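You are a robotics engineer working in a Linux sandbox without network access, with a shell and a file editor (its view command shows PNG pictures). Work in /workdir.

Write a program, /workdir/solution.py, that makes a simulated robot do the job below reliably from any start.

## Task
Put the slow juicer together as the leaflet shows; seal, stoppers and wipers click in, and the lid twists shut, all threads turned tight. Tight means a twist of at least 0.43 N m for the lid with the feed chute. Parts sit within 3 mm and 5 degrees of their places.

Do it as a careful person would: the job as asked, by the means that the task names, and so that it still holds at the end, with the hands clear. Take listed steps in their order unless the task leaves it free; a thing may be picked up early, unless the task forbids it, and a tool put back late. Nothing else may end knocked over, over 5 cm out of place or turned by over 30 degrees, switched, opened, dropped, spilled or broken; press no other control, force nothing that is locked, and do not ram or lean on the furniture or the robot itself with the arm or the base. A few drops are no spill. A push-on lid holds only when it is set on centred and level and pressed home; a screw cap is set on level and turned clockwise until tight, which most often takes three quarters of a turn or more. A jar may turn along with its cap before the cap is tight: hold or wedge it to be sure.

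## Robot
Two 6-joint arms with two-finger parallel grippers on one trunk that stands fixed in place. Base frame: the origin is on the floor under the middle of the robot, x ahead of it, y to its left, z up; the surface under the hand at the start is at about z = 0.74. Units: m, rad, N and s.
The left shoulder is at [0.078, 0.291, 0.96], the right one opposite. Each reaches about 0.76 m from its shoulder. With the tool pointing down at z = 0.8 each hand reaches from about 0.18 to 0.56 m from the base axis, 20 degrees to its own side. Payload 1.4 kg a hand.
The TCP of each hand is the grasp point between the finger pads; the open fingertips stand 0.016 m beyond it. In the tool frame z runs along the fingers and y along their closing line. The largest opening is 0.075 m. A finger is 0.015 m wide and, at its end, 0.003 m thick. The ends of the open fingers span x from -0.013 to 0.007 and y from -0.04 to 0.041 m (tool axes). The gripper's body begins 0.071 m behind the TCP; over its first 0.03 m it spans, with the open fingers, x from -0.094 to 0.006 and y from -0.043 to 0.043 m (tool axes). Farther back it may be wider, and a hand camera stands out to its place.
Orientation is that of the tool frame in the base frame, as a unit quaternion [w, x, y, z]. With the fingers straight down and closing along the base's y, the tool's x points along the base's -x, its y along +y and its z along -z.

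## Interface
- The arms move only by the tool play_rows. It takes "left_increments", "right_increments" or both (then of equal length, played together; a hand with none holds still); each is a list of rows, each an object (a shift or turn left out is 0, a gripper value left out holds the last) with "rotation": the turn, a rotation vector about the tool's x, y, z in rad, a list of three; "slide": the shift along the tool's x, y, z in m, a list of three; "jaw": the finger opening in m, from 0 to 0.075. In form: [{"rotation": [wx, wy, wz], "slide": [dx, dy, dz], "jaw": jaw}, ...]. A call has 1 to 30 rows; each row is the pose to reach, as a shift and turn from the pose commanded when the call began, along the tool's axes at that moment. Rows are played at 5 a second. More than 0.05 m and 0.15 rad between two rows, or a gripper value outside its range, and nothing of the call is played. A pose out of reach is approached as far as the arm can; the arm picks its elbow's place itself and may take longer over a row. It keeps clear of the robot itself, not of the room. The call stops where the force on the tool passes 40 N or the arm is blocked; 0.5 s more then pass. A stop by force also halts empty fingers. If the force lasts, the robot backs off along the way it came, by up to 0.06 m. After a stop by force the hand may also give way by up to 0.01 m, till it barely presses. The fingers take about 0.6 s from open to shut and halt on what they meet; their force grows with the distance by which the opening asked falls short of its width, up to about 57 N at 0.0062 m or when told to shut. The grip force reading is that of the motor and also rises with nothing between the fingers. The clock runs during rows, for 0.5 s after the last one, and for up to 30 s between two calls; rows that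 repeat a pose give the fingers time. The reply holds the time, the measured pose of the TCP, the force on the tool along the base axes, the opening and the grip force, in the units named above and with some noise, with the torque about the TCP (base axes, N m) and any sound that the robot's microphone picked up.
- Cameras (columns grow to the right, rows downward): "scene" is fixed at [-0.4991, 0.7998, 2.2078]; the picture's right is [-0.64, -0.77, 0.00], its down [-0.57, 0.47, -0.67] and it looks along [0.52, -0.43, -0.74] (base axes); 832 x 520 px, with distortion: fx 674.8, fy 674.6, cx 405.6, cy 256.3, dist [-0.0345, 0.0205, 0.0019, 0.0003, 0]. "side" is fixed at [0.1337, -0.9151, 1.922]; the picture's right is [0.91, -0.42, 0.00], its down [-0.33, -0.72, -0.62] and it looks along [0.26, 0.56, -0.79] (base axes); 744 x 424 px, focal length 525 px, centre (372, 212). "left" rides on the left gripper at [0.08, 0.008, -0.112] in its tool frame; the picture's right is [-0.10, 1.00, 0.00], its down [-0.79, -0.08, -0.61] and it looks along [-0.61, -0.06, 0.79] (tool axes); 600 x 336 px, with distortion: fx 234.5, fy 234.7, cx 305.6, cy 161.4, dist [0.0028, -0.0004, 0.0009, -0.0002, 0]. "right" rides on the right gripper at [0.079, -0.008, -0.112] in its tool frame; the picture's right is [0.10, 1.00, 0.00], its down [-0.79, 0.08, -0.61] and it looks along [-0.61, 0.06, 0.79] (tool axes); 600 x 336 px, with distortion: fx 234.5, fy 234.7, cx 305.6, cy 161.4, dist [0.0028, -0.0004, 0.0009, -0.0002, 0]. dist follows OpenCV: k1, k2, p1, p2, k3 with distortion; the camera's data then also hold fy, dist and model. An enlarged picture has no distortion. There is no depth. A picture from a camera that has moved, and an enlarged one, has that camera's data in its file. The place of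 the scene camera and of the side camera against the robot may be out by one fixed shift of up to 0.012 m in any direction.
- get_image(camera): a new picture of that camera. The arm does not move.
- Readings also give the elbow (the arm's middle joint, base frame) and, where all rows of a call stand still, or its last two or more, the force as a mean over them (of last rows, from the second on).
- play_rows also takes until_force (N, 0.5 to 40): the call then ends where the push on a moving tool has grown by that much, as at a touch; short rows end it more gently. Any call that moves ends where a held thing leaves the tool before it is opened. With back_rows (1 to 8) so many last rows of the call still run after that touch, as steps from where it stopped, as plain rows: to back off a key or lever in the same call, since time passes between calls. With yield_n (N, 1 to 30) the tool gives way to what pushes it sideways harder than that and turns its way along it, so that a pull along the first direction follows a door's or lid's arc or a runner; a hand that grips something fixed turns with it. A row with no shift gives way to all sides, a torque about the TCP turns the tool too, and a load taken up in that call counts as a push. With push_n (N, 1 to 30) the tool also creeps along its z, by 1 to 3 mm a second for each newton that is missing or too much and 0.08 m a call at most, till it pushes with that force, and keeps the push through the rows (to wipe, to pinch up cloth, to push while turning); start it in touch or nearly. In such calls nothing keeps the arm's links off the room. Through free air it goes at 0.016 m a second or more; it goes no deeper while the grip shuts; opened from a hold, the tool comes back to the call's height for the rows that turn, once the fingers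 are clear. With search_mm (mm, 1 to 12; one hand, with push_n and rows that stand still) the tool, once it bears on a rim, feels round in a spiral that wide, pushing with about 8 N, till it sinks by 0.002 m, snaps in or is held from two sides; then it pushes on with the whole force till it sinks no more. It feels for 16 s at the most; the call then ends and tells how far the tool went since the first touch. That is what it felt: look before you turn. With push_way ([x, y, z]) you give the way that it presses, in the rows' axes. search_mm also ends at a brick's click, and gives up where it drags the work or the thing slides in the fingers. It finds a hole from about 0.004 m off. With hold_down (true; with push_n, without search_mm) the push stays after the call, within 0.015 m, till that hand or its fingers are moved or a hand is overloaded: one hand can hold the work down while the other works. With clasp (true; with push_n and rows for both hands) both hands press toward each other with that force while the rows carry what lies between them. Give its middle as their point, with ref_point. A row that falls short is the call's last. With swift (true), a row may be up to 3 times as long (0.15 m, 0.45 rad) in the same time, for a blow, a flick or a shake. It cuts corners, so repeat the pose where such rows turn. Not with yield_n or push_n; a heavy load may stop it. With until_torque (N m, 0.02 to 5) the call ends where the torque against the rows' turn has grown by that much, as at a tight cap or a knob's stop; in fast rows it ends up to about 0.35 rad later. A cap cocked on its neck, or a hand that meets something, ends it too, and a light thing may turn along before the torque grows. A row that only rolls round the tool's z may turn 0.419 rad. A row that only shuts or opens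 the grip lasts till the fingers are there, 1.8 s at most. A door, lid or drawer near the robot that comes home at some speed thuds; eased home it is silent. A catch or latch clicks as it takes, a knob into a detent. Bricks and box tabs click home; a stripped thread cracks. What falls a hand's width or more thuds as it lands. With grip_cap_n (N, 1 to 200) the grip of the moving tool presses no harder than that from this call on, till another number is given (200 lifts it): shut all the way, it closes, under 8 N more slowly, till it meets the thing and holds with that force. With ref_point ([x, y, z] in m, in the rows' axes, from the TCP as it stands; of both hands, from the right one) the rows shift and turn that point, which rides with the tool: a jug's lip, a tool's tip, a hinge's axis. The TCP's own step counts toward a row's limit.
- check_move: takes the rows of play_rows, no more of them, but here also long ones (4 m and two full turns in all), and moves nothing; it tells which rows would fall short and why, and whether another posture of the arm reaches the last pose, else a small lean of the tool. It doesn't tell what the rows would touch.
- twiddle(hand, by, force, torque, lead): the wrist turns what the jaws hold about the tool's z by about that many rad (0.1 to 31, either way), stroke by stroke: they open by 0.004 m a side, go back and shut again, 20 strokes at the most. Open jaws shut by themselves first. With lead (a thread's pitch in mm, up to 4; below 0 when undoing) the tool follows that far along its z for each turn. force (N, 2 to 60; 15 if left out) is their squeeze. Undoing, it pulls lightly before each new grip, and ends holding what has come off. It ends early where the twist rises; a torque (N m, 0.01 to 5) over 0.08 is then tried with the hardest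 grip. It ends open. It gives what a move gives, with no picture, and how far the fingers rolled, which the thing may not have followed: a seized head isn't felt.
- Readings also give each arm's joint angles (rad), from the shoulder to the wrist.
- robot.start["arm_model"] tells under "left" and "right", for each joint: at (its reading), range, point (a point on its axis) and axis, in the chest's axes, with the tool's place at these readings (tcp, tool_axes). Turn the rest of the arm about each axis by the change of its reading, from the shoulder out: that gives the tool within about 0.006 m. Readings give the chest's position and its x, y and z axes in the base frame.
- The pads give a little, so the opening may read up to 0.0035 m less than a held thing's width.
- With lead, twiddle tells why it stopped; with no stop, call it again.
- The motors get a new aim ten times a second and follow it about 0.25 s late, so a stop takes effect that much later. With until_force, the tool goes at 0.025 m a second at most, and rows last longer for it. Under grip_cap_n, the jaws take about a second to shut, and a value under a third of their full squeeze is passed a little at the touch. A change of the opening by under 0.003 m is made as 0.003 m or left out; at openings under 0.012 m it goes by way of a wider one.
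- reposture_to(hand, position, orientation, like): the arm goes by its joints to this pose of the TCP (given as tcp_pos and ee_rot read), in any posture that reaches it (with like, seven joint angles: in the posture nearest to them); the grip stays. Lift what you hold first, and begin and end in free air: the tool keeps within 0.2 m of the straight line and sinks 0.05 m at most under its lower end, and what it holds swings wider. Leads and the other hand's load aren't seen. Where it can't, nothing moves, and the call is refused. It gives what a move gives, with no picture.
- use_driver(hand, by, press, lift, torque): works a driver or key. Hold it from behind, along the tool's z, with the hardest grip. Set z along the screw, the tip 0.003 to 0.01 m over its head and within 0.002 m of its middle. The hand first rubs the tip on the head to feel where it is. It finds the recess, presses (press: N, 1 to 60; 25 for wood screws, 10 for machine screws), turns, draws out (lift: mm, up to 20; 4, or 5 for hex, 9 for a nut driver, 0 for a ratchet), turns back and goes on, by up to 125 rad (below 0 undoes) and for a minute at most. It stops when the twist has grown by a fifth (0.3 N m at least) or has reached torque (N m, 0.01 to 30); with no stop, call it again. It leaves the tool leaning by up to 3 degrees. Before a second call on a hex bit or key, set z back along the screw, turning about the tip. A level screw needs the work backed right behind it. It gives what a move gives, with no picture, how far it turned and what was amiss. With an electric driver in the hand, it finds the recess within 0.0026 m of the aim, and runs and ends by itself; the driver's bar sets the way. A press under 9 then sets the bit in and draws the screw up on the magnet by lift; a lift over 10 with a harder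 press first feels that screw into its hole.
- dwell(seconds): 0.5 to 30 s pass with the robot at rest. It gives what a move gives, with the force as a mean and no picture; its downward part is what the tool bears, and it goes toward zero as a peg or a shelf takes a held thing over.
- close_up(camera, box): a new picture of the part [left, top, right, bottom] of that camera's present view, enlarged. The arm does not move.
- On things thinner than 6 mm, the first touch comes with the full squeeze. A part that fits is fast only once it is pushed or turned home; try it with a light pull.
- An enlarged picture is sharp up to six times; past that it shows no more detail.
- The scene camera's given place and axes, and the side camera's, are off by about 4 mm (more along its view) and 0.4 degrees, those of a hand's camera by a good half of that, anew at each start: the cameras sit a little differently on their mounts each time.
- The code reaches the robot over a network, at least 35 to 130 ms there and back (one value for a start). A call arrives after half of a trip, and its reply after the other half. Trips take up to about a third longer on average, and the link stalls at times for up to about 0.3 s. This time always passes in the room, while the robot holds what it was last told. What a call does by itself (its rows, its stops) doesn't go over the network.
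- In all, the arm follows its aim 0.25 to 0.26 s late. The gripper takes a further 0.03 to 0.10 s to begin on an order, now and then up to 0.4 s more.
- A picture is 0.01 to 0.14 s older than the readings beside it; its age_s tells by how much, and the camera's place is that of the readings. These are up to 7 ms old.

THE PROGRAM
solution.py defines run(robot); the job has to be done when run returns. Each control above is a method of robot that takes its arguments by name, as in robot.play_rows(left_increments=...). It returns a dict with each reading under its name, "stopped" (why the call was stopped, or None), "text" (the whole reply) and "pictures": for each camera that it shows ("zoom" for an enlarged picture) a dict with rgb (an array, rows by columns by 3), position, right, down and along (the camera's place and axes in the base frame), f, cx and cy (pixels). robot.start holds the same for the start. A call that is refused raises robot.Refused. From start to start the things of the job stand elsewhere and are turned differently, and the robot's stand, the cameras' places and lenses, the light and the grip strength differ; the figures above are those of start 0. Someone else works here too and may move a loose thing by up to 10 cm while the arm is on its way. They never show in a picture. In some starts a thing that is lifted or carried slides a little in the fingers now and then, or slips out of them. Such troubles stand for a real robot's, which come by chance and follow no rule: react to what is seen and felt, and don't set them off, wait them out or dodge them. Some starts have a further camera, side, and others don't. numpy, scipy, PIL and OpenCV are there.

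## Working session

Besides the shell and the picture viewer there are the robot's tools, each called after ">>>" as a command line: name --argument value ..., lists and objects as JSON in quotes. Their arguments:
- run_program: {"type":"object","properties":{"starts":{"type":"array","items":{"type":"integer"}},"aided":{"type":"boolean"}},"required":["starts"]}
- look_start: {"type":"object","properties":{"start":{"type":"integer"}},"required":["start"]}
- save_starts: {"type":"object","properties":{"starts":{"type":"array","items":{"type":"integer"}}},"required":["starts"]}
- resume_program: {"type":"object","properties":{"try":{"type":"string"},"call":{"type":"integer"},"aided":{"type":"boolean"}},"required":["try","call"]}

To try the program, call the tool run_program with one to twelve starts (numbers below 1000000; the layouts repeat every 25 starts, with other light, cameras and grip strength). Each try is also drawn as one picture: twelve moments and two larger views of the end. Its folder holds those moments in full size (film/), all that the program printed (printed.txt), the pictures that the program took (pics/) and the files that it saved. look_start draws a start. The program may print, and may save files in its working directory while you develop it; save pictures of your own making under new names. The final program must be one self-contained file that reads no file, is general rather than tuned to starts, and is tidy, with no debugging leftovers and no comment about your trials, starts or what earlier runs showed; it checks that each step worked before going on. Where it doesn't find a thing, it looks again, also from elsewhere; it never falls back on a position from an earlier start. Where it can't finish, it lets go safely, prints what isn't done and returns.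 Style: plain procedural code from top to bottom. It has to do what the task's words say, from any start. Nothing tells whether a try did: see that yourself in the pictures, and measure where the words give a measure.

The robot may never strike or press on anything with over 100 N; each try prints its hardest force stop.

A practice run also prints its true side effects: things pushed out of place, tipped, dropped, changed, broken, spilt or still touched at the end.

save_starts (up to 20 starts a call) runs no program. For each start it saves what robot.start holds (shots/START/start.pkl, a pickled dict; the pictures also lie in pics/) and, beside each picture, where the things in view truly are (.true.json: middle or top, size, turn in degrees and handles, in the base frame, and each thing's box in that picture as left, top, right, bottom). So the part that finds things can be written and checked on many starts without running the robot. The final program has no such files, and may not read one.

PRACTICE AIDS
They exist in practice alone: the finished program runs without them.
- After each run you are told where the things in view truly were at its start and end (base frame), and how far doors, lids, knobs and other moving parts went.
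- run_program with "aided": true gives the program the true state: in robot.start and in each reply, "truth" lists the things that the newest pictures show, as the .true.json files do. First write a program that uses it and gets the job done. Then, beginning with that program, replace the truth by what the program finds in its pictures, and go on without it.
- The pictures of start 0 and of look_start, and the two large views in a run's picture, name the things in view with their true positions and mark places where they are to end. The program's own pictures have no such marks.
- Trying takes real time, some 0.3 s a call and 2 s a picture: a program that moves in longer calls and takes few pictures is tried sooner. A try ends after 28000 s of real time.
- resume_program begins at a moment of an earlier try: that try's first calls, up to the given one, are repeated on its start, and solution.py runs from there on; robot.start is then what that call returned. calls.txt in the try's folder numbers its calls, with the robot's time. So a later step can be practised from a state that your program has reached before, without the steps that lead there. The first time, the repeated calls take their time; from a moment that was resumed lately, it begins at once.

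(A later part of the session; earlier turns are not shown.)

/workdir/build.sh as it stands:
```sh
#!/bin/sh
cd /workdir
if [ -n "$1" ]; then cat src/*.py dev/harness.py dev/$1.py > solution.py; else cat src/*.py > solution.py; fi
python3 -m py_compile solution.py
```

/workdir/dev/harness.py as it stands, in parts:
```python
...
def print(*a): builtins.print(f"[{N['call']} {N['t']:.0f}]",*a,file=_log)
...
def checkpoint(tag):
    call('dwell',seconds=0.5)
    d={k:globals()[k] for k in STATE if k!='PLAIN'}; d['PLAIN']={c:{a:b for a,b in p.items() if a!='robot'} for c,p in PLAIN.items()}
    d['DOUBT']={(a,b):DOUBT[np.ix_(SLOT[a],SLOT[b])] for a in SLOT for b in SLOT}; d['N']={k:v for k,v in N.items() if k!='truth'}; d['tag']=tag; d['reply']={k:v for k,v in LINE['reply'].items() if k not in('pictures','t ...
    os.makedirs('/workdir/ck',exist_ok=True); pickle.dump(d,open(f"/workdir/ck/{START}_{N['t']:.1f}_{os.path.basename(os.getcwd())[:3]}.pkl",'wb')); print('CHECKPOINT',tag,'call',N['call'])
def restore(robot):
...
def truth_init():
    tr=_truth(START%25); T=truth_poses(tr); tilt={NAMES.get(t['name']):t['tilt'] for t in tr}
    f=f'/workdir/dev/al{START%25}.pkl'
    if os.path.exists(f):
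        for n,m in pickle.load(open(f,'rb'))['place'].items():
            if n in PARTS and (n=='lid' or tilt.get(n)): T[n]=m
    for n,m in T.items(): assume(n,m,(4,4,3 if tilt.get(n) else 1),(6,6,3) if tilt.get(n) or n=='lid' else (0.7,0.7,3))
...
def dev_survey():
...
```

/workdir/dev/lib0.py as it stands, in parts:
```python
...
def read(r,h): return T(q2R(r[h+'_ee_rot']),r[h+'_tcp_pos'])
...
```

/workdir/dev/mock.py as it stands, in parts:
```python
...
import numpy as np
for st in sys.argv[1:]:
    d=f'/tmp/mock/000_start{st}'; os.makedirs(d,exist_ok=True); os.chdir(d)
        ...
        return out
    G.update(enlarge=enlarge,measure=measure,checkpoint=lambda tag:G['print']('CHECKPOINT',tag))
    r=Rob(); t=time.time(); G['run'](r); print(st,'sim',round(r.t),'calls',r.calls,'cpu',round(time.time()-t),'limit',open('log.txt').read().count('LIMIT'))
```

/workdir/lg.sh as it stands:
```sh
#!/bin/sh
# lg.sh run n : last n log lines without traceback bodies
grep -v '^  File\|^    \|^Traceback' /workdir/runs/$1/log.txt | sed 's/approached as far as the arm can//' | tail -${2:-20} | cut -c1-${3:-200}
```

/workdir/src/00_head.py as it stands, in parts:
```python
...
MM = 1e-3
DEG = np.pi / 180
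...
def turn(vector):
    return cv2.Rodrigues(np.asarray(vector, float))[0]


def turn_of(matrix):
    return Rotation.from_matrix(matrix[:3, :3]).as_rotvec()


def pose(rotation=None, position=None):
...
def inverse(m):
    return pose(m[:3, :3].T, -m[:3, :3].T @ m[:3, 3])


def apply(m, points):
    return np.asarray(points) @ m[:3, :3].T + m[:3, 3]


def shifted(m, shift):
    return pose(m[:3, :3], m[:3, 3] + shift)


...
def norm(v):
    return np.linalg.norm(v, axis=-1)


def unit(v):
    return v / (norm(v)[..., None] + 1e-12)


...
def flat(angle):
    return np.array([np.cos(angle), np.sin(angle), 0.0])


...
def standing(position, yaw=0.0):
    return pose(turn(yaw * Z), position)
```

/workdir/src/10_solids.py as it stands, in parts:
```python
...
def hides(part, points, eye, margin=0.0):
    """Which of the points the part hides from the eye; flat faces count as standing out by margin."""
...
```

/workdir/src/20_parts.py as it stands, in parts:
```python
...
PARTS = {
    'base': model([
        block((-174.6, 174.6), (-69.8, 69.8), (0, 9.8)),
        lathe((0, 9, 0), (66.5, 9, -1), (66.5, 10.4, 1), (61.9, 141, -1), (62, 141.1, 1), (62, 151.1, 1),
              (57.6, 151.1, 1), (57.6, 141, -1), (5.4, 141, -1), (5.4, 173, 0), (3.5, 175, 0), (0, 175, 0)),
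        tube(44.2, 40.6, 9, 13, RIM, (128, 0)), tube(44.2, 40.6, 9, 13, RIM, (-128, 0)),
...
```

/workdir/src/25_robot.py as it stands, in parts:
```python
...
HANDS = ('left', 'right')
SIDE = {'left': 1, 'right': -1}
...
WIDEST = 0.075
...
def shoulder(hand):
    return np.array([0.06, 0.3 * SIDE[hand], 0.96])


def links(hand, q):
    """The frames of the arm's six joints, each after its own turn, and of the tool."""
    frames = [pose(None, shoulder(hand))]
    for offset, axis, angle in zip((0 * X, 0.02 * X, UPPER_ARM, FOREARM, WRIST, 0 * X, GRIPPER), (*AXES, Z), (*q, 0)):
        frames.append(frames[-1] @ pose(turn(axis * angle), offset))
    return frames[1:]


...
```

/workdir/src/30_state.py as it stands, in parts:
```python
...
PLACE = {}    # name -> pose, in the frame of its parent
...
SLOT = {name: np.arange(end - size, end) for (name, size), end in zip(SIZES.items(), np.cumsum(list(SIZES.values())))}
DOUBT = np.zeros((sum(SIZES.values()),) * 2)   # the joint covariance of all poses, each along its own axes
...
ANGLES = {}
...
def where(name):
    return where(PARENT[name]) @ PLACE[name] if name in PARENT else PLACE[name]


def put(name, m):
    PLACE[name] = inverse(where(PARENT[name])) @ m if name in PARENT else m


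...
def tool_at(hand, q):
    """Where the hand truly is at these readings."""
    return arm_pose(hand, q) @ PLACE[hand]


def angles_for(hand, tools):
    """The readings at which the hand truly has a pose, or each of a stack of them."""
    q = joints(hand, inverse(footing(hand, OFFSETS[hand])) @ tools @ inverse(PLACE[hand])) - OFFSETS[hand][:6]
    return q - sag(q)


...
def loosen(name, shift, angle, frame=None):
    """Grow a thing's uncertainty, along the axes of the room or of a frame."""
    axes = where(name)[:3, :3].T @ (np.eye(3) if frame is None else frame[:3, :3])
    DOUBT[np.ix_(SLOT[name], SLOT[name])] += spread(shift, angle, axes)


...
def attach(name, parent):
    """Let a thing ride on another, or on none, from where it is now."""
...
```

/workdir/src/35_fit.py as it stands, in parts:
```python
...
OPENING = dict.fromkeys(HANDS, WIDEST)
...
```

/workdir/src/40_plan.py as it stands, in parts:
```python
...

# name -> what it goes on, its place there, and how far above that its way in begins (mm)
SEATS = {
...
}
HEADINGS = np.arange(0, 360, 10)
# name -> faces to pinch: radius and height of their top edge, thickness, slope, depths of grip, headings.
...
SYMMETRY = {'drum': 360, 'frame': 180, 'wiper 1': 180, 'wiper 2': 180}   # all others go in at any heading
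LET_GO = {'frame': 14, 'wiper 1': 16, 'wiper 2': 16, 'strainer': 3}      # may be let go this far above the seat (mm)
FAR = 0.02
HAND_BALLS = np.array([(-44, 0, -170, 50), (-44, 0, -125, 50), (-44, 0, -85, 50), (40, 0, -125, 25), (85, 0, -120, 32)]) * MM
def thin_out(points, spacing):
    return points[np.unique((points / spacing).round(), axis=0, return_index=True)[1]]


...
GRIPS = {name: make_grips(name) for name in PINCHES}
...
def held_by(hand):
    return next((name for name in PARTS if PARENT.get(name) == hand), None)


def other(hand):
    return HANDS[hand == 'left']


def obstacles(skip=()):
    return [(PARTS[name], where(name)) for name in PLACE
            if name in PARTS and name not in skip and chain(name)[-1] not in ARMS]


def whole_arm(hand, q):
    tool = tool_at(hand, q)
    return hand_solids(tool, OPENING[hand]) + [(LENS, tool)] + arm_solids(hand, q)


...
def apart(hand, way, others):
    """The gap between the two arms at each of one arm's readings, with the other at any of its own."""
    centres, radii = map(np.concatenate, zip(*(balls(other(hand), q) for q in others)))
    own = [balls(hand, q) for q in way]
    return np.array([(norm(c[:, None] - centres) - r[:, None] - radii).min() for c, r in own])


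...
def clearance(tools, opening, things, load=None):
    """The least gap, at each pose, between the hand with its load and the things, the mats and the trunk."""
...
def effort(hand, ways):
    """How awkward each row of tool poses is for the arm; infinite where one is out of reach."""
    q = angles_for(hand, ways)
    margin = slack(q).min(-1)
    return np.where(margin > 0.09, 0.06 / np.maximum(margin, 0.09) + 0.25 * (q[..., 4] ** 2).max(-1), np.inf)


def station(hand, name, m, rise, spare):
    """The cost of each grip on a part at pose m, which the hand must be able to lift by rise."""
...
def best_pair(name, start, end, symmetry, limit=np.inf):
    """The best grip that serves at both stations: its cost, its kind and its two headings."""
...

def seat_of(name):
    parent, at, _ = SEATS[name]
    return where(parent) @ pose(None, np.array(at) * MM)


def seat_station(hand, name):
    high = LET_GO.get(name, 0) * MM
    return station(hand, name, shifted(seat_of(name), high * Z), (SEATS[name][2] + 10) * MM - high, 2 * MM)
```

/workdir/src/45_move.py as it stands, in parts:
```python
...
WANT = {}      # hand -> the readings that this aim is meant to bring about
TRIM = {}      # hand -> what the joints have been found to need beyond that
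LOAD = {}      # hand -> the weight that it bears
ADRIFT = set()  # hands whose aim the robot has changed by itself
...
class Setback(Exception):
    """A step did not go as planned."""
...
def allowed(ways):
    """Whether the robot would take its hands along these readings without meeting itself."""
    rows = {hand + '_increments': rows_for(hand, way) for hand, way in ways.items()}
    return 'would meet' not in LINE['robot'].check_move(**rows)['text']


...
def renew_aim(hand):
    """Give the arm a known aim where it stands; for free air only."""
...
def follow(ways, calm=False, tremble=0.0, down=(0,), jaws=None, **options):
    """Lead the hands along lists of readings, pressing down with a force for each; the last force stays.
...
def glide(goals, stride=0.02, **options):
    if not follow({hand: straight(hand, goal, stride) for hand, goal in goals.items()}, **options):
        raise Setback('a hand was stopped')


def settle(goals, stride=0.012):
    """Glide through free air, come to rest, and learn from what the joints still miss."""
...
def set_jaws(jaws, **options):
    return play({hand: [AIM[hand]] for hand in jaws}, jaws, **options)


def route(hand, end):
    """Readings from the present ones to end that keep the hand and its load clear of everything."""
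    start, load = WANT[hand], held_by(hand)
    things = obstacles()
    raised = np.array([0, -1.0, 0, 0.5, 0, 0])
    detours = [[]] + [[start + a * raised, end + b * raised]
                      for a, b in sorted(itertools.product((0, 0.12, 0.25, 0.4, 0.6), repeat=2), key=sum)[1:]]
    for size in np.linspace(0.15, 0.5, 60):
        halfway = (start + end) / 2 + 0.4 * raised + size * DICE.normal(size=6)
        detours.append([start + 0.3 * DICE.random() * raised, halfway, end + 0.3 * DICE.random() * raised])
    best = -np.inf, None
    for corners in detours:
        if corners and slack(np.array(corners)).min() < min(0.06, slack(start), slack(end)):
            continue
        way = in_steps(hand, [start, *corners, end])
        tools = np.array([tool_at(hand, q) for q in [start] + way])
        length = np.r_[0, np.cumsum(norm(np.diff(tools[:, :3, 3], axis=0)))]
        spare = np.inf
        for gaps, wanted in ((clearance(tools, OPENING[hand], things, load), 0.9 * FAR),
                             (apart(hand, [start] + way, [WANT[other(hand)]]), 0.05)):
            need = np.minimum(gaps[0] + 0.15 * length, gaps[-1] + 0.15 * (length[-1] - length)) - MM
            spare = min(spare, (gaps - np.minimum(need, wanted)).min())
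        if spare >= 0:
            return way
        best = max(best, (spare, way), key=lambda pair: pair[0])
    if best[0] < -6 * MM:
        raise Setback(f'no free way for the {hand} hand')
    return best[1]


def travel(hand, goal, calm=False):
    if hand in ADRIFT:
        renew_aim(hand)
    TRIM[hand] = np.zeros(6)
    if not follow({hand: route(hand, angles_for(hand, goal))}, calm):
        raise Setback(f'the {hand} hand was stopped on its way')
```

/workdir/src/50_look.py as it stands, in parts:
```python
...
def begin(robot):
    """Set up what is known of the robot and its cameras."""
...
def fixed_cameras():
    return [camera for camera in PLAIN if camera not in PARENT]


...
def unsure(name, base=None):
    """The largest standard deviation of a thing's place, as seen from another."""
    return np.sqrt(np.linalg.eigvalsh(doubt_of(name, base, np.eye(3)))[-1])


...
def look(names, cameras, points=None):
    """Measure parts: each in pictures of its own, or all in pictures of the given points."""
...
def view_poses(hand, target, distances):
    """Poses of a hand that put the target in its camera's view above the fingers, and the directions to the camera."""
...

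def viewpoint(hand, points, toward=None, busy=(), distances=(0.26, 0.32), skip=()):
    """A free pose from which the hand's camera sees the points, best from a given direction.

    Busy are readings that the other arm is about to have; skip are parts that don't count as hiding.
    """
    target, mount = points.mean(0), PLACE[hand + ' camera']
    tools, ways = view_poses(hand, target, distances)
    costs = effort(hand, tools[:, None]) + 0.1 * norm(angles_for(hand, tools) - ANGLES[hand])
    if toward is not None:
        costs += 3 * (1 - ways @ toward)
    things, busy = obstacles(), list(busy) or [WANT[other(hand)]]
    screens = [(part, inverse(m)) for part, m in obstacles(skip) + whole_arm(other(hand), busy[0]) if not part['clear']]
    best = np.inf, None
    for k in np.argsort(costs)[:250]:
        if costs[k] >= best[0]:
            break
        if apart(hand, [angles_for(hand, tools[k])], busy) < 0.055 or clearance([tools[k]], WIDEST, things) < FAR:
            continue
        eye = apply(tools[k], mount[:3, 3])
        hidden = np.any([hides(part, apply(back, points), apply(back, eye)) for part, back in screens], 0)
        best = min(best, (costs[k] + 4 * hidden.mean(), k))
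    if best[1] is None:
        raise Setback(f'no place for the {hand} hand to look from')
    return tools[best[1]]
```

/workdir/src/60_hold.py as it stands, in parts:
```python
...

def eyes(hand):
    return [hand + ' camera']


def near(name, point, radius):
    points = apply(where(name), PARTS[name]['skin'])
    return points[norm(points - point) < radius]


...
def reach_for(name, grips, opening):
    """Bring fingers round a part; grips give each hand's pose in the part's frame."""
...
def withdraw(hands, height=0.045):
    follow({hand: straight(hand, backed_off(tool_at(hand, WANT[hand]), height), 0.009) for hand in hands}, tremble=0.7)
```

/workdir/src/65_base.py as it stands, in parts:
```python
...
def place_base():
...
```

```bash
cd /workdir && python3 - <<'E'
s=open('src/40_plan.py').read()
a=s.index("# name -> what it goes on"); b=s.index("HEADINGS = ")
s=s[:a]+'''# name -> what it goes on, its place there, and at what heights above that (mm) its way in begins,
# becomes narrow, and the part can be let go
SEATS = {
    'brush': ('base', (76, -52, 10), 30, 30, 0),
    'cup': ('base', (128, 0, 9.8), 4, 3.2, 0),
    'beaker': ('base', (-128, 0, 9.8), 4, 3.2, 0),
    'sieve': ('beaker', (0, 0, 74.7), 20, 6, 0),
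    'drum': ('base', (0, 0, 141), 34, 13.7, 0),
    'seal': ('drum', (0, 0, 0.2), 76, 15, 4),
    'juice stopper': ('drum', (-94.5, 0, 33), 12, 12, 4),
    'pulp stopper': ('drum', (94.5, 0, 33), 12, 12, 4),
    'frame': ('drum', (0, 0, 15), 61, 61, 14),
    'wiper 1': ('frame', (53.2, 0, 5), 56, 37.4, 16),
    'wiper 2': ('frame', (-53.2, 0, 5), 56, 37.4, 16),
    'strainer': ('drum', (0, 0, 15), 61, 8, 3),
    'auger': ('drum', (0, 0, 25), 51, 9, 0),
    'lid': ('drum', (0, 0, 64), 12, 12, 6),
    'funnel': ('lid', (0, 0, 63), 12, 12, 0),
    'pusher': ('funnel', (0, 0, -46.8), 83, 61.8, 0),
}
'''+s[b:]
s=s.replace("LET_GO = {'frame': 14, 'wiper 1': 16, 'wiper 2': 16, 'strainer': 3}      # may be let go this far above the seat (mm)\n","")
a=s.index("def seat_of")
s=s[:a]+'''def seat_of(name):
    parent, at, *_ = SEATS[name]
    return where(parent) @ pose(None, np.array(at) * MM)


def way_in(name):
    return np.array(SEATS[name][2:]) * MM


def seat_station(hand, name):
    top, _, low = way_in(name)
    return station(hand, name, shifted(seat_of(name), low * Z), top + 0.012 - low, 2 * MM)
'''
open('src/40_plan.py','w').write(s)
E
cat >> src/60_hold.py <<'E'


def pick(hand, name, kind, k):
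    """Take a part up, and see how it sits in the fingers."""
    width = GRIPS[name]['width'][kind]
    reach_for(name, {hand: GRIPS[name]['tool'][kind, k]}, width + 2 * SPARE)
    set_jaws({hand: 0.0})
    print('width', width / MM, OPENING[hand] / MM)
    if not max(width - 4.5 * MM, 0.5 * MM) < OPENING[hand] < width + 3 * MM:
        raise Setback(f'the fingers did not get hold of the {name}')
    attach(name, hand)
    loosen(name, (0.8, 2, 0.8), 2.5, where(hand))
    LOAD[hand] = WEIGHTS.get(name, 0.3)
    glide({hand: shifted(tool_at(hand, WANT[hand]), 0.045 * Z)}, 0.008, tremble=0.5)
    if (look([name], eyes(hand))[name] or 0) < 0.25:
        raise Setback(f'the {name} did not come up with the hand')


def let_go(hand, spare=3 * MM):
    """Open the fingers a little, and leave the part."""
    name = held_by(hand)
    attach(name, None)
    LOAD[hand] = 0.0
    follow({hand: [WANT[hand]] * 4}, jaws={hand: OPENING[hand] + 2 * spare})
    withdraw([hand])
E
sed -i 's/^def eyes(hand):/SPARE = 5 * MM\nWEIGHTS = {"drum": 2.5, "lid": 1.5, "cup": 1.0, "beaker": 1.0, "auger": 1.0}\n\n\ndef eyes(hand):/' src/60_hold.py
cat > src/70_seat.py <<'E'

# ---------------------------------------------------------------- setting a part in its place

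def choose_grip(name):
    """The best way to bring a part straight to its seat: cost, hand, kind of grip, and its two headings."""
    offers = []
    for hand in HANDS:
        pair = best_pair(name, station(hand, name, where(name), 0.045, SPARE), seat_station(hand, name),
                         SYMMETRY.get(name, 10), min(offers)[0] if offers else np.inf)
        offers += [(pair[0], hand, *pair[1:])] if pair else []
    return min(offers, default=None)


def on_seat(name):
    return inverse(seat_of(name)) @ where(name)


def height_of(name):
    """How far the highest point of a part's foot is above its seat."""
    points = PARTS[name]['skin']
    return apply(on_seat(name), points[points[:, 2] < 0.5 * MM])[:, 2].max()


def over_seat(name, yaw, height, aside=0.0):
    """The pose of the hand that holds a part at some height above its seat."""
    return shifted(seat_of(name) @ standing(height * Z, yaw), aside) @ inverse(PLACE[name])


def watch(hand, name, tools):
    """Bring a hand's camera to where it sees a seat from another side than the working hand at these poses."""
    worker = other(hand)
    mouth = apply(seat_of(name), way_in(name)[1] * Z)
    ray = apply(tools[-1], PLACE[worker + ' camera'][:3, 3]) - mouth
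    aside = unit(np.cross(ray, Z))
    toward = unit(aside * np.sign(aside @ (shoulder(hand) - mouth)) + 0.8 * Z)
    points = apply(seat_of(name), way_in(name)[1] * Z + thin_out(PARTS[name]['skin'], 0.015))
    busy = [angles_for(worker, tool) for tool in tools[::-1]] + [WANT[worker]]
    travel(hand, viewpoint(hand, points, toward, busy))


def look_in(name, cameras):
    """Measure a part together with what it goes on."""
    parent = SEATS[name][0]
    mouth = apply(seat_of(name), way_in(name)[1] * Z)
    points = np.vstack([apply(where(name), PARTS[name]['skin']), near(parent, mouth, 0.04), mouth])
    return look([name, parent], cameras, points)[name] or 0


def peck(hand, name, yaw, start, end, aside):
    """Come down from one height to another with a light push, shaking so that an edge can slip in."""
    count = int((start - end) / (4 * MM)) + 2
    heights = np.r_[start, start, np.linspace(start, end, count), [end] * 5]
    way = angles_for(hand, np.array([over_seat(name, yaw, height, aside) for height in heights]))
    if not follow({hand: list(way)}, tremble=0.7, down=[0] * (count + 2) + [0.7, 1.4, 2]):
        raise Setback(f'the {name} met something')
    print('  peck', (aside / MM)[:2], 'h', round(height_of(name) / MM, 1), 'off', on_seat(name)[:2, 3] / MM, 'rot', turn_of(on_seat(name) @ standing(None, -yaw)) / DEG)
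    return height_of(name)


def insert(hand, name, yaw):
    top, gate, low = way_in(name)
    cameras = eyes(hand) + eyes(other(hand))
    travel(hand, over_seat(name, yaw, top + 0.012))
    loosen(name, 0.5, 1)
    if look_in(name, cameras + fixed_cameras()) < 0.25:
        raise Setback(f'the {name} has left the hand')
    for k in range(30):
        if k % 5 == 0:
            for _ in range(2):
                settle({hand: over_seat(name, yaw, gate + 3 * MM)})
                loosen(name, 0.2, 0.4)
                look_in(name, cameras)
                print('  gate h', round(height_of(name) / MM, 1), 'off', on_seat(name)[:2, 3] / MM, 'rot', turn_of(on_seat(name) @ standing(None, -yaw)) / DEG, 'sd', unsure(name, SEATS[name][0]) / MM)
                if norm(on_seat(name)[:2, 3]) < 1.2 * MM:
                    break
        aside = 0.35 * MM * np.sqrt(max(k - 1, 0)) * flat(2.4 * k)
        height = peck(hand, name, yaw, gate + 3 * MM, gate - MM, aside)
        if low + 1.5 * MM <= height < gate - 2 * MM:
            height = peck(hand, name, yaw, height, low, aside)
            gate = min(gate, height + MM)
        if height < low + 1.5 * MM:
            return
    raise Setback(f'the {name} does not go in')


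def fit_part(name):
    _, hand, kind, i, j = choose_grip(name)
    yaw = (HEADINGS[j] - HEADINGS[i]) * DEG
    tools = GRIPS[name]['tool'][kind]
    print('PART', name, hand, 'tilt', GRIPS[name]['tilt'][kind] / DEG, 'cost', _)
    top, gate, low = way_in(name)
    watch(other(hand), name, [where(name) @ tools[i]]
          + [shifted(seat_of(name), height * Z) @ tools[j] for height in (top + 0.03, low, gate)])
    pick(hand, name, kind, i)
    insert(hand, name, yaw)
    let_go(hand)
    put(name, shifted(where(name), -max(on_seat(name)[2, 3], 0) * Z * (name in ('frame', 'strainer'))))
    attach(name, SEATS[name][0])
    loosen(name, 1, 1.5)
    look_in(name, eyes(hand) + eyes(other(hand)))
    print('SET', name, on_seat(name)[:3, 3] / MM, turn_of(on_seat(name) @ standing(None, -yaw)) / DEG)
E
cat > dev/m4.py <<'E'
ORDER=list(SEATS)
@guard
def run(robot):
    if robot.start['t']>0: tag=restore(robot)
    else:
        begin(robot); truth_init(); dev_survey(); checkpoint('survey'); tag='survey'
    if tag=='survey': place_base(); checkpoint('base'); tag='base'
    for name in ORDER[ORDER.index(tag)+1 if tag in ORDER else 0:]:
        fit_part(name); checkpoint(name)
        if name==UNTIL and not globals().get('MOCK'): break
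UNTIL='drum'
E
python3 - <<'E'
s=open('/workdir/dev/mock.py').read()
s=s.replace("    G.update(enlarge=enlarge,","""    G['WIDTH']={}; _pick=G['pick']; _lg=G['let_go']; _pk=G['peck']
    def pick(hand,name,kind,k): G['WIDTH'][hand]=G['GRIPS'][name]['width'][kind]; return _pick(hand,name,kind,k)
    def let_go(hand,*a):
        n=G['held_by'](hand); _lg(hand,*a); G['WIDTH'][hand]=0
        if np.linalg.norm(G['on_seat'](n)[:2,3])<0.015: m=G['on_seat'](n); G['put'](n,G['seat_of'](n)@G['standing'](None,G['heading'](m[:3,0])))
    def peck(hand,name,yaw,start,end,aside): _pk(hand,name,yaw,start,end,aside); G['follow']({hand:[G['WANT'][hand]]}); return end-0.002
    G.update(pick=pick,let_go=let_go,peck=peck)
    G.update(enlarge=enlarge,""")
open('/workdir/dev/mock.py','w').write(s)
E
./build.sh m4 && python3 dev/mock.py 1 && grep -v 'settle\|peck\|gate h\|above\|\] at \|CHECK\|width' /tmp/mock/000_start1/log.txt | tail -40 | cut -c1-170
```

```text
FAILED Setback: no free way for the right hand
1 sim 277 calls 119 cpu 18 limit 0
[85 194] SET sieve [0. 0. 0.] [ 0. -0.  0.]
[85 194] PART drum left tilt 20.0 cost 0.453704369028162
[89 206]   look le:drum:528
[90 209]   look le:drum:537
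[93 215]   look le:drum:544
[95 224]   look le:drum:544 le:base:298 ri:drum:493 ri:base:259 sc:drum:304 sc:base:277 si:drum:347 si:base:180
[96 227]   look le:drum:540 le:base:336 ri:drum:568 ri:base:265
[102 238]   look le:drum:514 le:base:301 ri:drum:613 ri:base:358
[102 238] SET drum [ 0. -0.  0.] [ 0. -0.  0.]
[102 238] PART seal left tilt 14.999999999999998 cost 0.5789166730557435
[106 247]   look le:seal:112
[107 250]   look le:seal:114
[110 256]   look le:seal:96
[112 263]   look le:seal:96 le:drum:429 ri:seal:56 ri:drum:427 sc:seal:55 sc:drum:446 si:seal:0 si:drum:88
[113 266]   look le:seal:96 le:drum:224 ri:seal:52 ri:drum:192
[119 277]   look le:seal:105 le:drum:181 ri:seal:92 ri:drum:113
[119 277] SET seal [0. 0. 0.] [ 0.  0. -0.]
[119 277] PART juice stopper left tilt 14.999999999999998 cost 0.537725473436087
Traceback (most recent call last):
  File "solution.py", line 1697, in run
    try: f(Spy(robot))
         ~^^^^^^^^^^^^
  File "solution.py", line 1709, in run
    fit_part(name); checkpoint(name)
    ~~~~~~~~^^^^^^
  File "solution.py", line 1619, in fit_part
    watch(other(hand), name, [where(name) @ tools[i]]
    ~~~~~^^^^^^^^^^^^^^^^^^^^^^^^^^^^^^^^^^^^^^^^^^^^
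  File "solution.py", line 1565, in watch
    travel(hand, viewpoint(hand, points, toward, busy))
    ~~~~~~^^^^^^^^^^^^^^^^^^^^^^^^^^^^^^^^^^^^^^^^^^^^^
  File "solution.py", line 1180, in travel
    if not follow({hand: route(hand, angles_for(hand, goal))}, calm):
                         ~~~~~^^^^^^^^^^^^^^^^^^^^^^^^^^^^^^
  File "solution.py", line 1172, in route
    raise Setback(f'no free way for the {hand} hand')
Setback: no free way for the right hand
[119 277] END real 18 cpu 19
```

```bash
cd /workdir && python3 - <<'E'
def sub(f,a,b):
    s=open(f).read(); assert a in s,(f,a); open(f,'w').write(s.replace(a,b))
sub('src/70_seat.py',"turn_of(on_seat(name) @ standing(None, -yaw)) / DEG)\n\n\n" if 0 else "    print('SET', name, on_seat(name)[:3, 3] / MM, turn_of(on_seat(name) @ standing(None, -yaw)) / DEG)\n","    print('SET', name, on_seat(name)[:3, 3] / MM, turn_of(on_seat(name) @ standing(None, -yaw)) / DEG)\n    go_home(hand)\n")
open('src/45_move.py','a').write('''

def go_home(hand):
    travel(hand, pose(turn(-15 * DEG * Y) @ np.diag([-1.0, 1, -1]), [0.34, 0.33 * SIDE[hand], 1.0]))
''')
E
./build.sh m4 && python3 dev/mock.py 1 && grep 'PART\|Setback\|LIMIT' /tmp/mock/000_start1/log.txt | tail -40 | cut -c1-170
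```

```text
FAILED Setback: no free way for the right hand
1 sim 298 calls 124 cpu 19 limit 0
[24 53] PART brush right tilt -50.0 cost 1.695162640687282
[43 104] PART cup right tilt 10.0 cost 0.19474797790885987
[57 133] PART beaker right tilt 14.999999999999998 cost 0.22113321390676952
[72 169] PART sieve right tilt 10.0 cost 0.4621700084794512
[89 211] PART drum left tilt 20.0 cost 0.453704369028162
[107 258] PART seal left tilt 14.999999999999998 cost 0.5789166730557435
[124 298] PART juice stopper left tilt 14.999999999999998 cost 0.537725473436087
    raise Setback(f'no free way for the {hand} hand')
Setback: no free way for the right hand
```

>>> resume_program --try "020_start1" --call 74

```text
start 1: the program ran to its end; ended at 91 s after 1 calls; force stops 0; side effects: none; picture: runs/021_start1/film.png
truly, at the start (base frame, m): juicer motor base middle [0.465, 0.019, 0.827], turned -22.0 degrees; juice beaker middle [0.392, -0.248, 0.795], turned -120.0 degrees; foam sieve middle [0.323, -0.373, 0.762], turned -89.0 degrees; pulp cup middle [0.428, -0.357, 0.8], turned -89.0 degrees; cleaning brush middle [0.255, -0.287, 0.765], turned 1.0 degrees; juicing drum middle [0.582, 0.387, 0.786], turned 74.0 degrees; wiper frame middle [0.38, 0.455, 0.77], turned -90.0 degrees; steel strainer middle [0.364, 0.305, 0.777], turned 100.0 degrees; auger middle [0.633, -0.508, 0.771], turned 25.0 degrees; feed funnel middle [0.647, -0.381, 0.763], turned 7.0 degrees; food pusher middle [0.313, -0.498, 0.797], turned 19.0 degrees; shaft seal middle [0.269, 0.509, 0.76], turned 106.0 degrees; juice stopper middle [0.416, 0.205, 0.753], turned -170.0 degrees; pulp stopper middle [0.252, 0.201, 0.754], turned 68.0 degrees; silicone wiper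 middle [0.257, 0.31, 0.775], turned -90.0 degrees; silicone wiper middle [0.257, 0.255, 0.775], turned -90.0 degrees
truly, at the end (base frame, m): juicer motor base middle [0.305, -0.011, 0.827], turned -93.0 degrees; juice beaker middle [0.392, -0.248, 0.795], turned -120.0 degrees; foam sieve middle [0.323, -0.373, 0.762], turned -89.0 degrees; pulp cup middle [0.428, -0.357, 0.8], turned -89.0 degrees; cleaning brush middle [0.255, -0.287, 0.765], turned 1.0 degrees; juicing drum middle [0.582, 0.387, 0.786], turned 74.0 degrees; wiper frame middle [0.38, 0.455, 0.77], turned -90.0 degrees; steel strainer middle [0.364, 0.305, 0.777], turned 100.0 degrees; auger middle [0.633, -0.508, 0.771], turned 25.0 degrees; feed funnel middle [0.647, -0.381, 0.763], turned 7.0 degrees; food pusher middle [0.313, -0.498, 0.797], turned 19.0 degrees; shaft seal middle [0.269, 0.509, 0.76], turned 106.0 degrees; juice stopper middle [0.416, 0.205, 0.753], turned -170.0 degrees; pulp stopper middle [0.252, 0.201, 0.754], turned 68.0 degrees; silicone wiper middle [0.257, 0.31, 0.775], turned -90.0 degrees; silicone wiper middle [0.257, 0.255, 0.775], turned -90.0 degrees
FAILED <run_path>.Setback: the left hand was stopped on its way
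```

```bash
cd /workdir && ./lg.sh 021_start1 20 400; cat runs/021_start1/calls.txt | tail -3 | cut -c1-200; cat > dev/t_route.py <<'E'
import sys; sys.argv=['x']
src=open('/workdir/dev/mock.py').read().replace("for st in sys.argv[1:]","for st in ['1']")
exec(src)
globals().update(G)
print=__builtins__.print
print({h:(WANT[h]/DEG,where(h)[:3,3]) for h in HANDS})
E
python3 dev/t_route.py
```

```text
[74 85] RESTORED base 84.6 84.6 [array([0.3, 0.2, 0.2]), array([-0.1,  0. , -0.1])]
[74 85] PART brush right tilt -40.0 cost 1.1712674076318306
[75 91]   !! play_rows None [('left hand out of reach, ', "row 22 (row 22: the arm would meet the robot's body; short by 0.016 m and 0.035 rad)")]
<run_path>.Setback: the left hand was stopped on its way
[75 91] END real 67 cpu 2
73 82.1 s close_up
74 84.6 s dwell
75 90.6 s play_rows
FAILED Setback: no free way for the right hand
1 sim 298 calls 124 cpu 19 limit 0Traceback (most recent call last):
  File "/workdir/dev/t_route.py", line 5, in <module>
    print=__builtins__.print
          ^^^^^^^^^^^^^^^^^^
AttributeError: 'dict' object has no attribute 'print'
```

```bash
cd /workdir && cat > dev/off.py <<'E'
"""exec this: loads src + a checkpoint offline. load(ckfile)"""
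import glob,pickle,os,sys,time
os.environ['OMP_NUM_THREADS']=os.environ['OPENBLAS_NUM_THREADS']='1'
for f in sorted(glob.glob('/workdir/src/*.py')): exec(open(f).read())
np.set_printoptions(precision=2, suppress=True, linewidth=200)
def load(f):
    d=pickle.load(open(f,'rb'))
    for k in ['PLACE','PARENT','OFFSETS','ANGLES','OPENING','AIM','WANT','TRIM','LOAD','ADRIFT','PLAIN','MOUNT']:
        if k in d: globals()[k].clear(); globals()[k].update(d[k])
    for h in HANDS: LOAD.setdefault(h,0.)
    for (a,b),v in d['DOUBT'].items():
        if a in SLOT and b in SLOT: DOUBT[np.ix_(SLOT[a],SLOT[b])]=v
    return d
E
cat > /tmp/t.py <<'E'
exec(open('/workdir/dev/off.py').read()); load('/workdir/ck/1_84.6_020.pkl')
def travel(hand,goal):
    way=route(hand,angles_for(hand,goal)); print(len(way),goal)
    for q in way[::3]: print(q/DEG,links(hand,q)[-1][:3,3],links(hand,q)[3][:3,3],apply(links(hand,q)[-1],[.085,0,-.12]),clearance([tool_at(hand,q)],0.02,[])/MM)
    sys.exit()
fit_part('brush')
E
python3 /tmp/t.py
```

```text
PART brush right tilt -40.0 cost 1.1712674076318306
22 [[-0.48  0.26  0.84  0.13]
 [ 0.13  0.97 -0.22  0.07]
 [-0.87  0.   -0.5   0.93]
 [ 0.    0.    0.    1.  ]]
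[-40.72  23.36  80.64  76.34   4.89 -40.48] [0.29 0.04 0.96] [0.35 0.05 1.2 ] [0.21 0.05 1.09] [20.]
[-40.72  12.61  80.64  81.71   4.89 -40.48] [0.27 0.06 1.02] [0.31 0.09 1.26] [0.18 0.08 1.14] [20.]
[-54.12  -0.14  92.7   78.78  -8.68 -50.49] [0.21 0.07 1.03] [0.22 0.08 1.27] [0.11 0.08 1.13] [20.]
[-67.51 -12.9  104.77  75.86 -22.25 -60.51] [0.18 0.09 1.03] [0.14 0.11 1.27] [0.05 0.1  1.1 ] [20.]
[-80.91 -25.65 116.83  72.93 -35.82 -70.52] [0.15 0.11 1.02] [0.08 0.15 1.25] [0.01 0.13 1.07] [20.]
[-94.3  -38.41 128.9   70.   -49.39 -80.53] [0.15 0.13 1.02] [0.05 0.2  1.22] [0.   0.16 1.03] [20.]
[-103.23  -38.32  136.94   63.76  -58.44  -87.21] [0.14 0.11 1.  ] [0.04 0.2  1.19] [-0.    0.15  0.99] [20.]
[-103.23  -12.54  136.94   50.86  -58.44  -87.21] [0.13 0.07 0.93] [0.01 0.11 1.13] [-0.02  0.1   0.92] [20.]
```

```bash
cd /workdir && python3 - <<'E'
def sub(f,a,b):
    s=open(f).read(); assert a in s,(f,a); open(f,'w').write(s.replace(a,b))
s=open('src/50_look.py').read(); a=s.index('def viewpoint(')
s=s[:a]+'''def aim_camera(hand, points, unlike=None, busy=(), distances=(0.26, 0.32), skip=()):
    """Bring a hand's camera to a free place from which it sees the points, best across a given direction.

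    Busy are readings that the other arm is about to have; skip are parts that don't count as hiding.
    """
    mount, worker = PLACE[hand + ' camera'], other(hand)
    tools, ways = view_poses(hand, points.mean(0), distances)
    q, lenses = angles_for(hand, tools), (tools @ mount)[:, :3, 3]
    costs = effort(hand, tools[:, None]) + 0.15 * norm(q - ANGLES[hand]) + 3 * (ways[:, 2] - 0.7) ** 2
    costs += 20 * np.maximum(0.15 - lenses[:, 0], 0) + 10 * np.maximum(0.05 - SIDE[hand] * tools[:, 1, 3], 0)
    if unlike is not None:
        costs += 2 * (ways @ unlike) ** 2
    things, busy = obstacles(), [*busy, WANT[worker]]
    screens = [(part, inverse(m)) for part, m in obstacles(skip) + whole_arm(worker, busy[0]) if not part['clear']]
    offers = []
    for k in np.argsort(costs)[:300]:
        if np.isinf(costs[k]) or len(offers) > 5 and costs[k] > sorted(offers)[5][0]:
            break
        if apart(hand, [q[k]], busy) > 0.055 and clearance([tools[k]], WIDEST, things) >= FAR:
            hidden = np.any([hides(part, apply(back, points), apply(back, lenses[k])) for part, back in screens], 0)
            offers.append((costs[k] + 4 * hidden.mean(), k))
    for _, k in sorted(offers)[:6]:
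        if travel(hand, tools[k], needed=False):
            return True
    return False
'''
open('src/50_look.py','w').write(s)
sub('src/45_move.py','''        if spare >= 0:
            return way
        best = max(best, (spare, way), key=lambda pair: pair[0])
    if best[0] < -6 * MM:
        raise Setback(f'no free way for the {hand} hand')
    return best[1]
''','''        spare = min(spare, 0)
        if spare > best[0] and allowed({hand: way[::-1][::len(way) // 25 + 1][::-1]}):
            best = spare, way
        if best[0] == 0:
            break
    return best[1]
''')
sub('src/45_move.py',"best = -np.inf, None","best = -6 * MM, None")
sub('src/45_move.py','''def travel(hand, goal, calm=False):
    if hand in ADRIFT:
        renew_aim(hand)
    TRIM[hand] = np.zeros(6)
    if not follow({hand: route(hand, angles_for(hand, goal))}, calm):
        raise Setback(f'the {hand} hand was stopped on its way')
''','''def travel(hand, goal, needed=True):
    """Take a hand to a pose round all that is in the way. Tells whether there was a way."""
    if hand in ADRIFT:
        renew_aim(hand)
    way = route(hand, angles_for(hand, goal))
    if way:
        TRIM[hand] = np.zeros(6)
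        if not follow({hand: way}):
            raise Setback(f'the {hand} hand was stopped on its way')
    elif needed:
        raise Setback(f'there is no free way for the {hand} hand')
    return bool(way)
''')
s=open('src/70_seat.py').read(); a=s.index("    worker = other(hand)\n    mouth"); b=s.index("def look_in")
s=s[:a]+'''    worker = other(hand)
    points = apply(seat_of(name), way_in(name)[1] * Z + thin_out(PARTS[name]['skin'], 0.015))
    ray = unit(apply(tools[0], PLACE[worker + ' camera'][:3, 3]) - points.mean(0))
    if not aim_camera(hand, points, ray, [angles_for(worker, tool) for tool in tools]):
        go_home(hand)


'''+s[b:]
s=s.replace('''[where(name) @ tools[i]]
          + [shifted(seat_of(name), height * Z) @ tools[j] for height in (top + 0.03, low, gate)])''','''[shifted(seat_of(name), height * Z) @ tools[j] for height in (gate, low, top + 0.03)]
          + [where(name) @ tools[i]])''')
open('src/70_seat.py','w').write(s)
E
./build.sh m4 && python3 dev/mock.py 1 && grep 'PART\|Setback\|LIMIT' /tmp/mock/000_start1/log.txt | tail -40 | cut -c1-170
```

```text
1 sim 693 calls 384 cpu 29 limit 0
[26 53] PART brush right tilt -50.0 cost 1.695162640687282
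[60 104] PART cup right tilt 10.0 cost 0.19474797790885987
[78 134] PART beaker right tilt 14.999999999999998 cost 0.22113321390676952
[100 171] PART sieve right tilt 10.0 cost 0.4621700084794512
[123 211] PART drum left tilt 20.0 cost 0.453704369028162
[147 258] PART seal left tilt 14.999999999999998 cost 0.5789166730557435
[168 298] PART juice stopper left tilt 14.999999999999998 cost 0.537725473436087
[188 335] PART pulp stopper left tilt 29.999999999999996 cost 0.8680976988795629
[208 373] PART frame left tilt 20.0 cost 0.9617355054464511
[229 414] PART wiper 1 left tilt 25.0 cost 0.8007732978431151
[251 457] PART wiper 2 left tilt 35.0 cost 1.1066316329063068
[271 496] PART strainer left tilt 20.0 cost 0.5873244244331969
[296 533] PART auger right tilt 40.0 cost 0.6073862464602338
[318 577] PART lid right tilt 25.0 cost 0.36169211391337863
[341 615] PART funnel right tilt 5.0 cost 0.2226486597949611
[362 654] PART pusher right tilt 40.0 cost 0.7165648275733121
```

>>> resume_program --try "020_start1" --call 74

```text
start 1: the program ran to its end; ended at 346 s after 168 calls; force stops 0; side effects: juicer sieve is still touched; picture: runs/022_start1/film.png
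truly, at the start (base frame, m): juicer motor base middle [0.465, 0.019, 0.827], turned -22.0 degrees; juice beaker middle [0.392, -0.248, 0.795], turned -120.0 degrees; foam sieve middle [0.323, -0.373, 0.762], turned -89.0 degrees; pulp cup middle [0.428, -0.357, 0.8], turned -89.0 degrees; cleaning brush middle [0.255, -0.287, 0.765], turned 1.0 degrees; juicing drum middle [0.582, 0.387, 0.786], turned 74.0 degrees; wiper frame middle [0.38, 0.455, 0.77], turned -90.0 degrees; steel strainer middle [0.364, 0.305, 0.777], turned 100.0 degrees; auger middle [0.633, -0.508, 0.771], turned 25.0 degrees; feed funnel middle [0.647, -0.381, 0.763], turned 7.0 degrees; food pusher middle [0.313, -0.498, 0.797], turned 19.0 degrees; shaft seal middle [0.269, 0.509, 0.76], turned 106.0 degrees; juice stopper middle [0.416, 0.205, 0.753], turned -170.0 degrees; pulp stopper middle [0.252, 0.201, 0.754], turned 68.0 degrees; silicone wiper middle [0.257, 0.31, 0.775], turned -90.0 degrees; silicone wiper middle [0.257, 0.255, 0.775], turned -90.0 degrees
truly, at the end (base frame, m): juicer motor base middle [0.305, -0.011, 0.827], turned -93.0 degrees; juice beaker middle [0.307, 0.117, 0.797], turned -50.0 degrees; foam sieve middle [0.32, -0.373, 0.805], turned -90.0 degrees; pulp cup middle [0.296, -0.138, 0.802], turned -46.0 degrees; cleaning brush middle [0.251, -0.085, 0.813], turned 157.0 degrees; juicing drum middle [0.582, 0.387, 0.786], turned 74.0 degrees; wiper frame middle [0.38, 0.455, 0.77], turned -90.0 degrees; steel strainer middle [0.364, 0.305, 0.777], turned 100.0 degrees; auger middle [0.632, -0.508, 0.771], turned 25.0 degrees; feed funnel middle [0.647, -0.381, 0.763], turned 7.0 degrees; food pusher middle [0.313, -0.499, 0.797], turned 19.0 degrees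; shaft seal middle [0.269, 0.509, 0.76], turned 106.0 degrees; juice stopper middle [0.416, 0.205, 0.753], turned -170.0 degrees; pulp stopper middle [0.252, 0.201, 0.754], turned 68.0 degrees; silicone wiper middle [0.257, 0.31, 0.775], turned -90.0 degrees; silicone wiper middle [0.257, 0.255, 0.775], turned -90.0 degrees
FAILED <run_path>.Setback: the sieve did not come up with the hand
```

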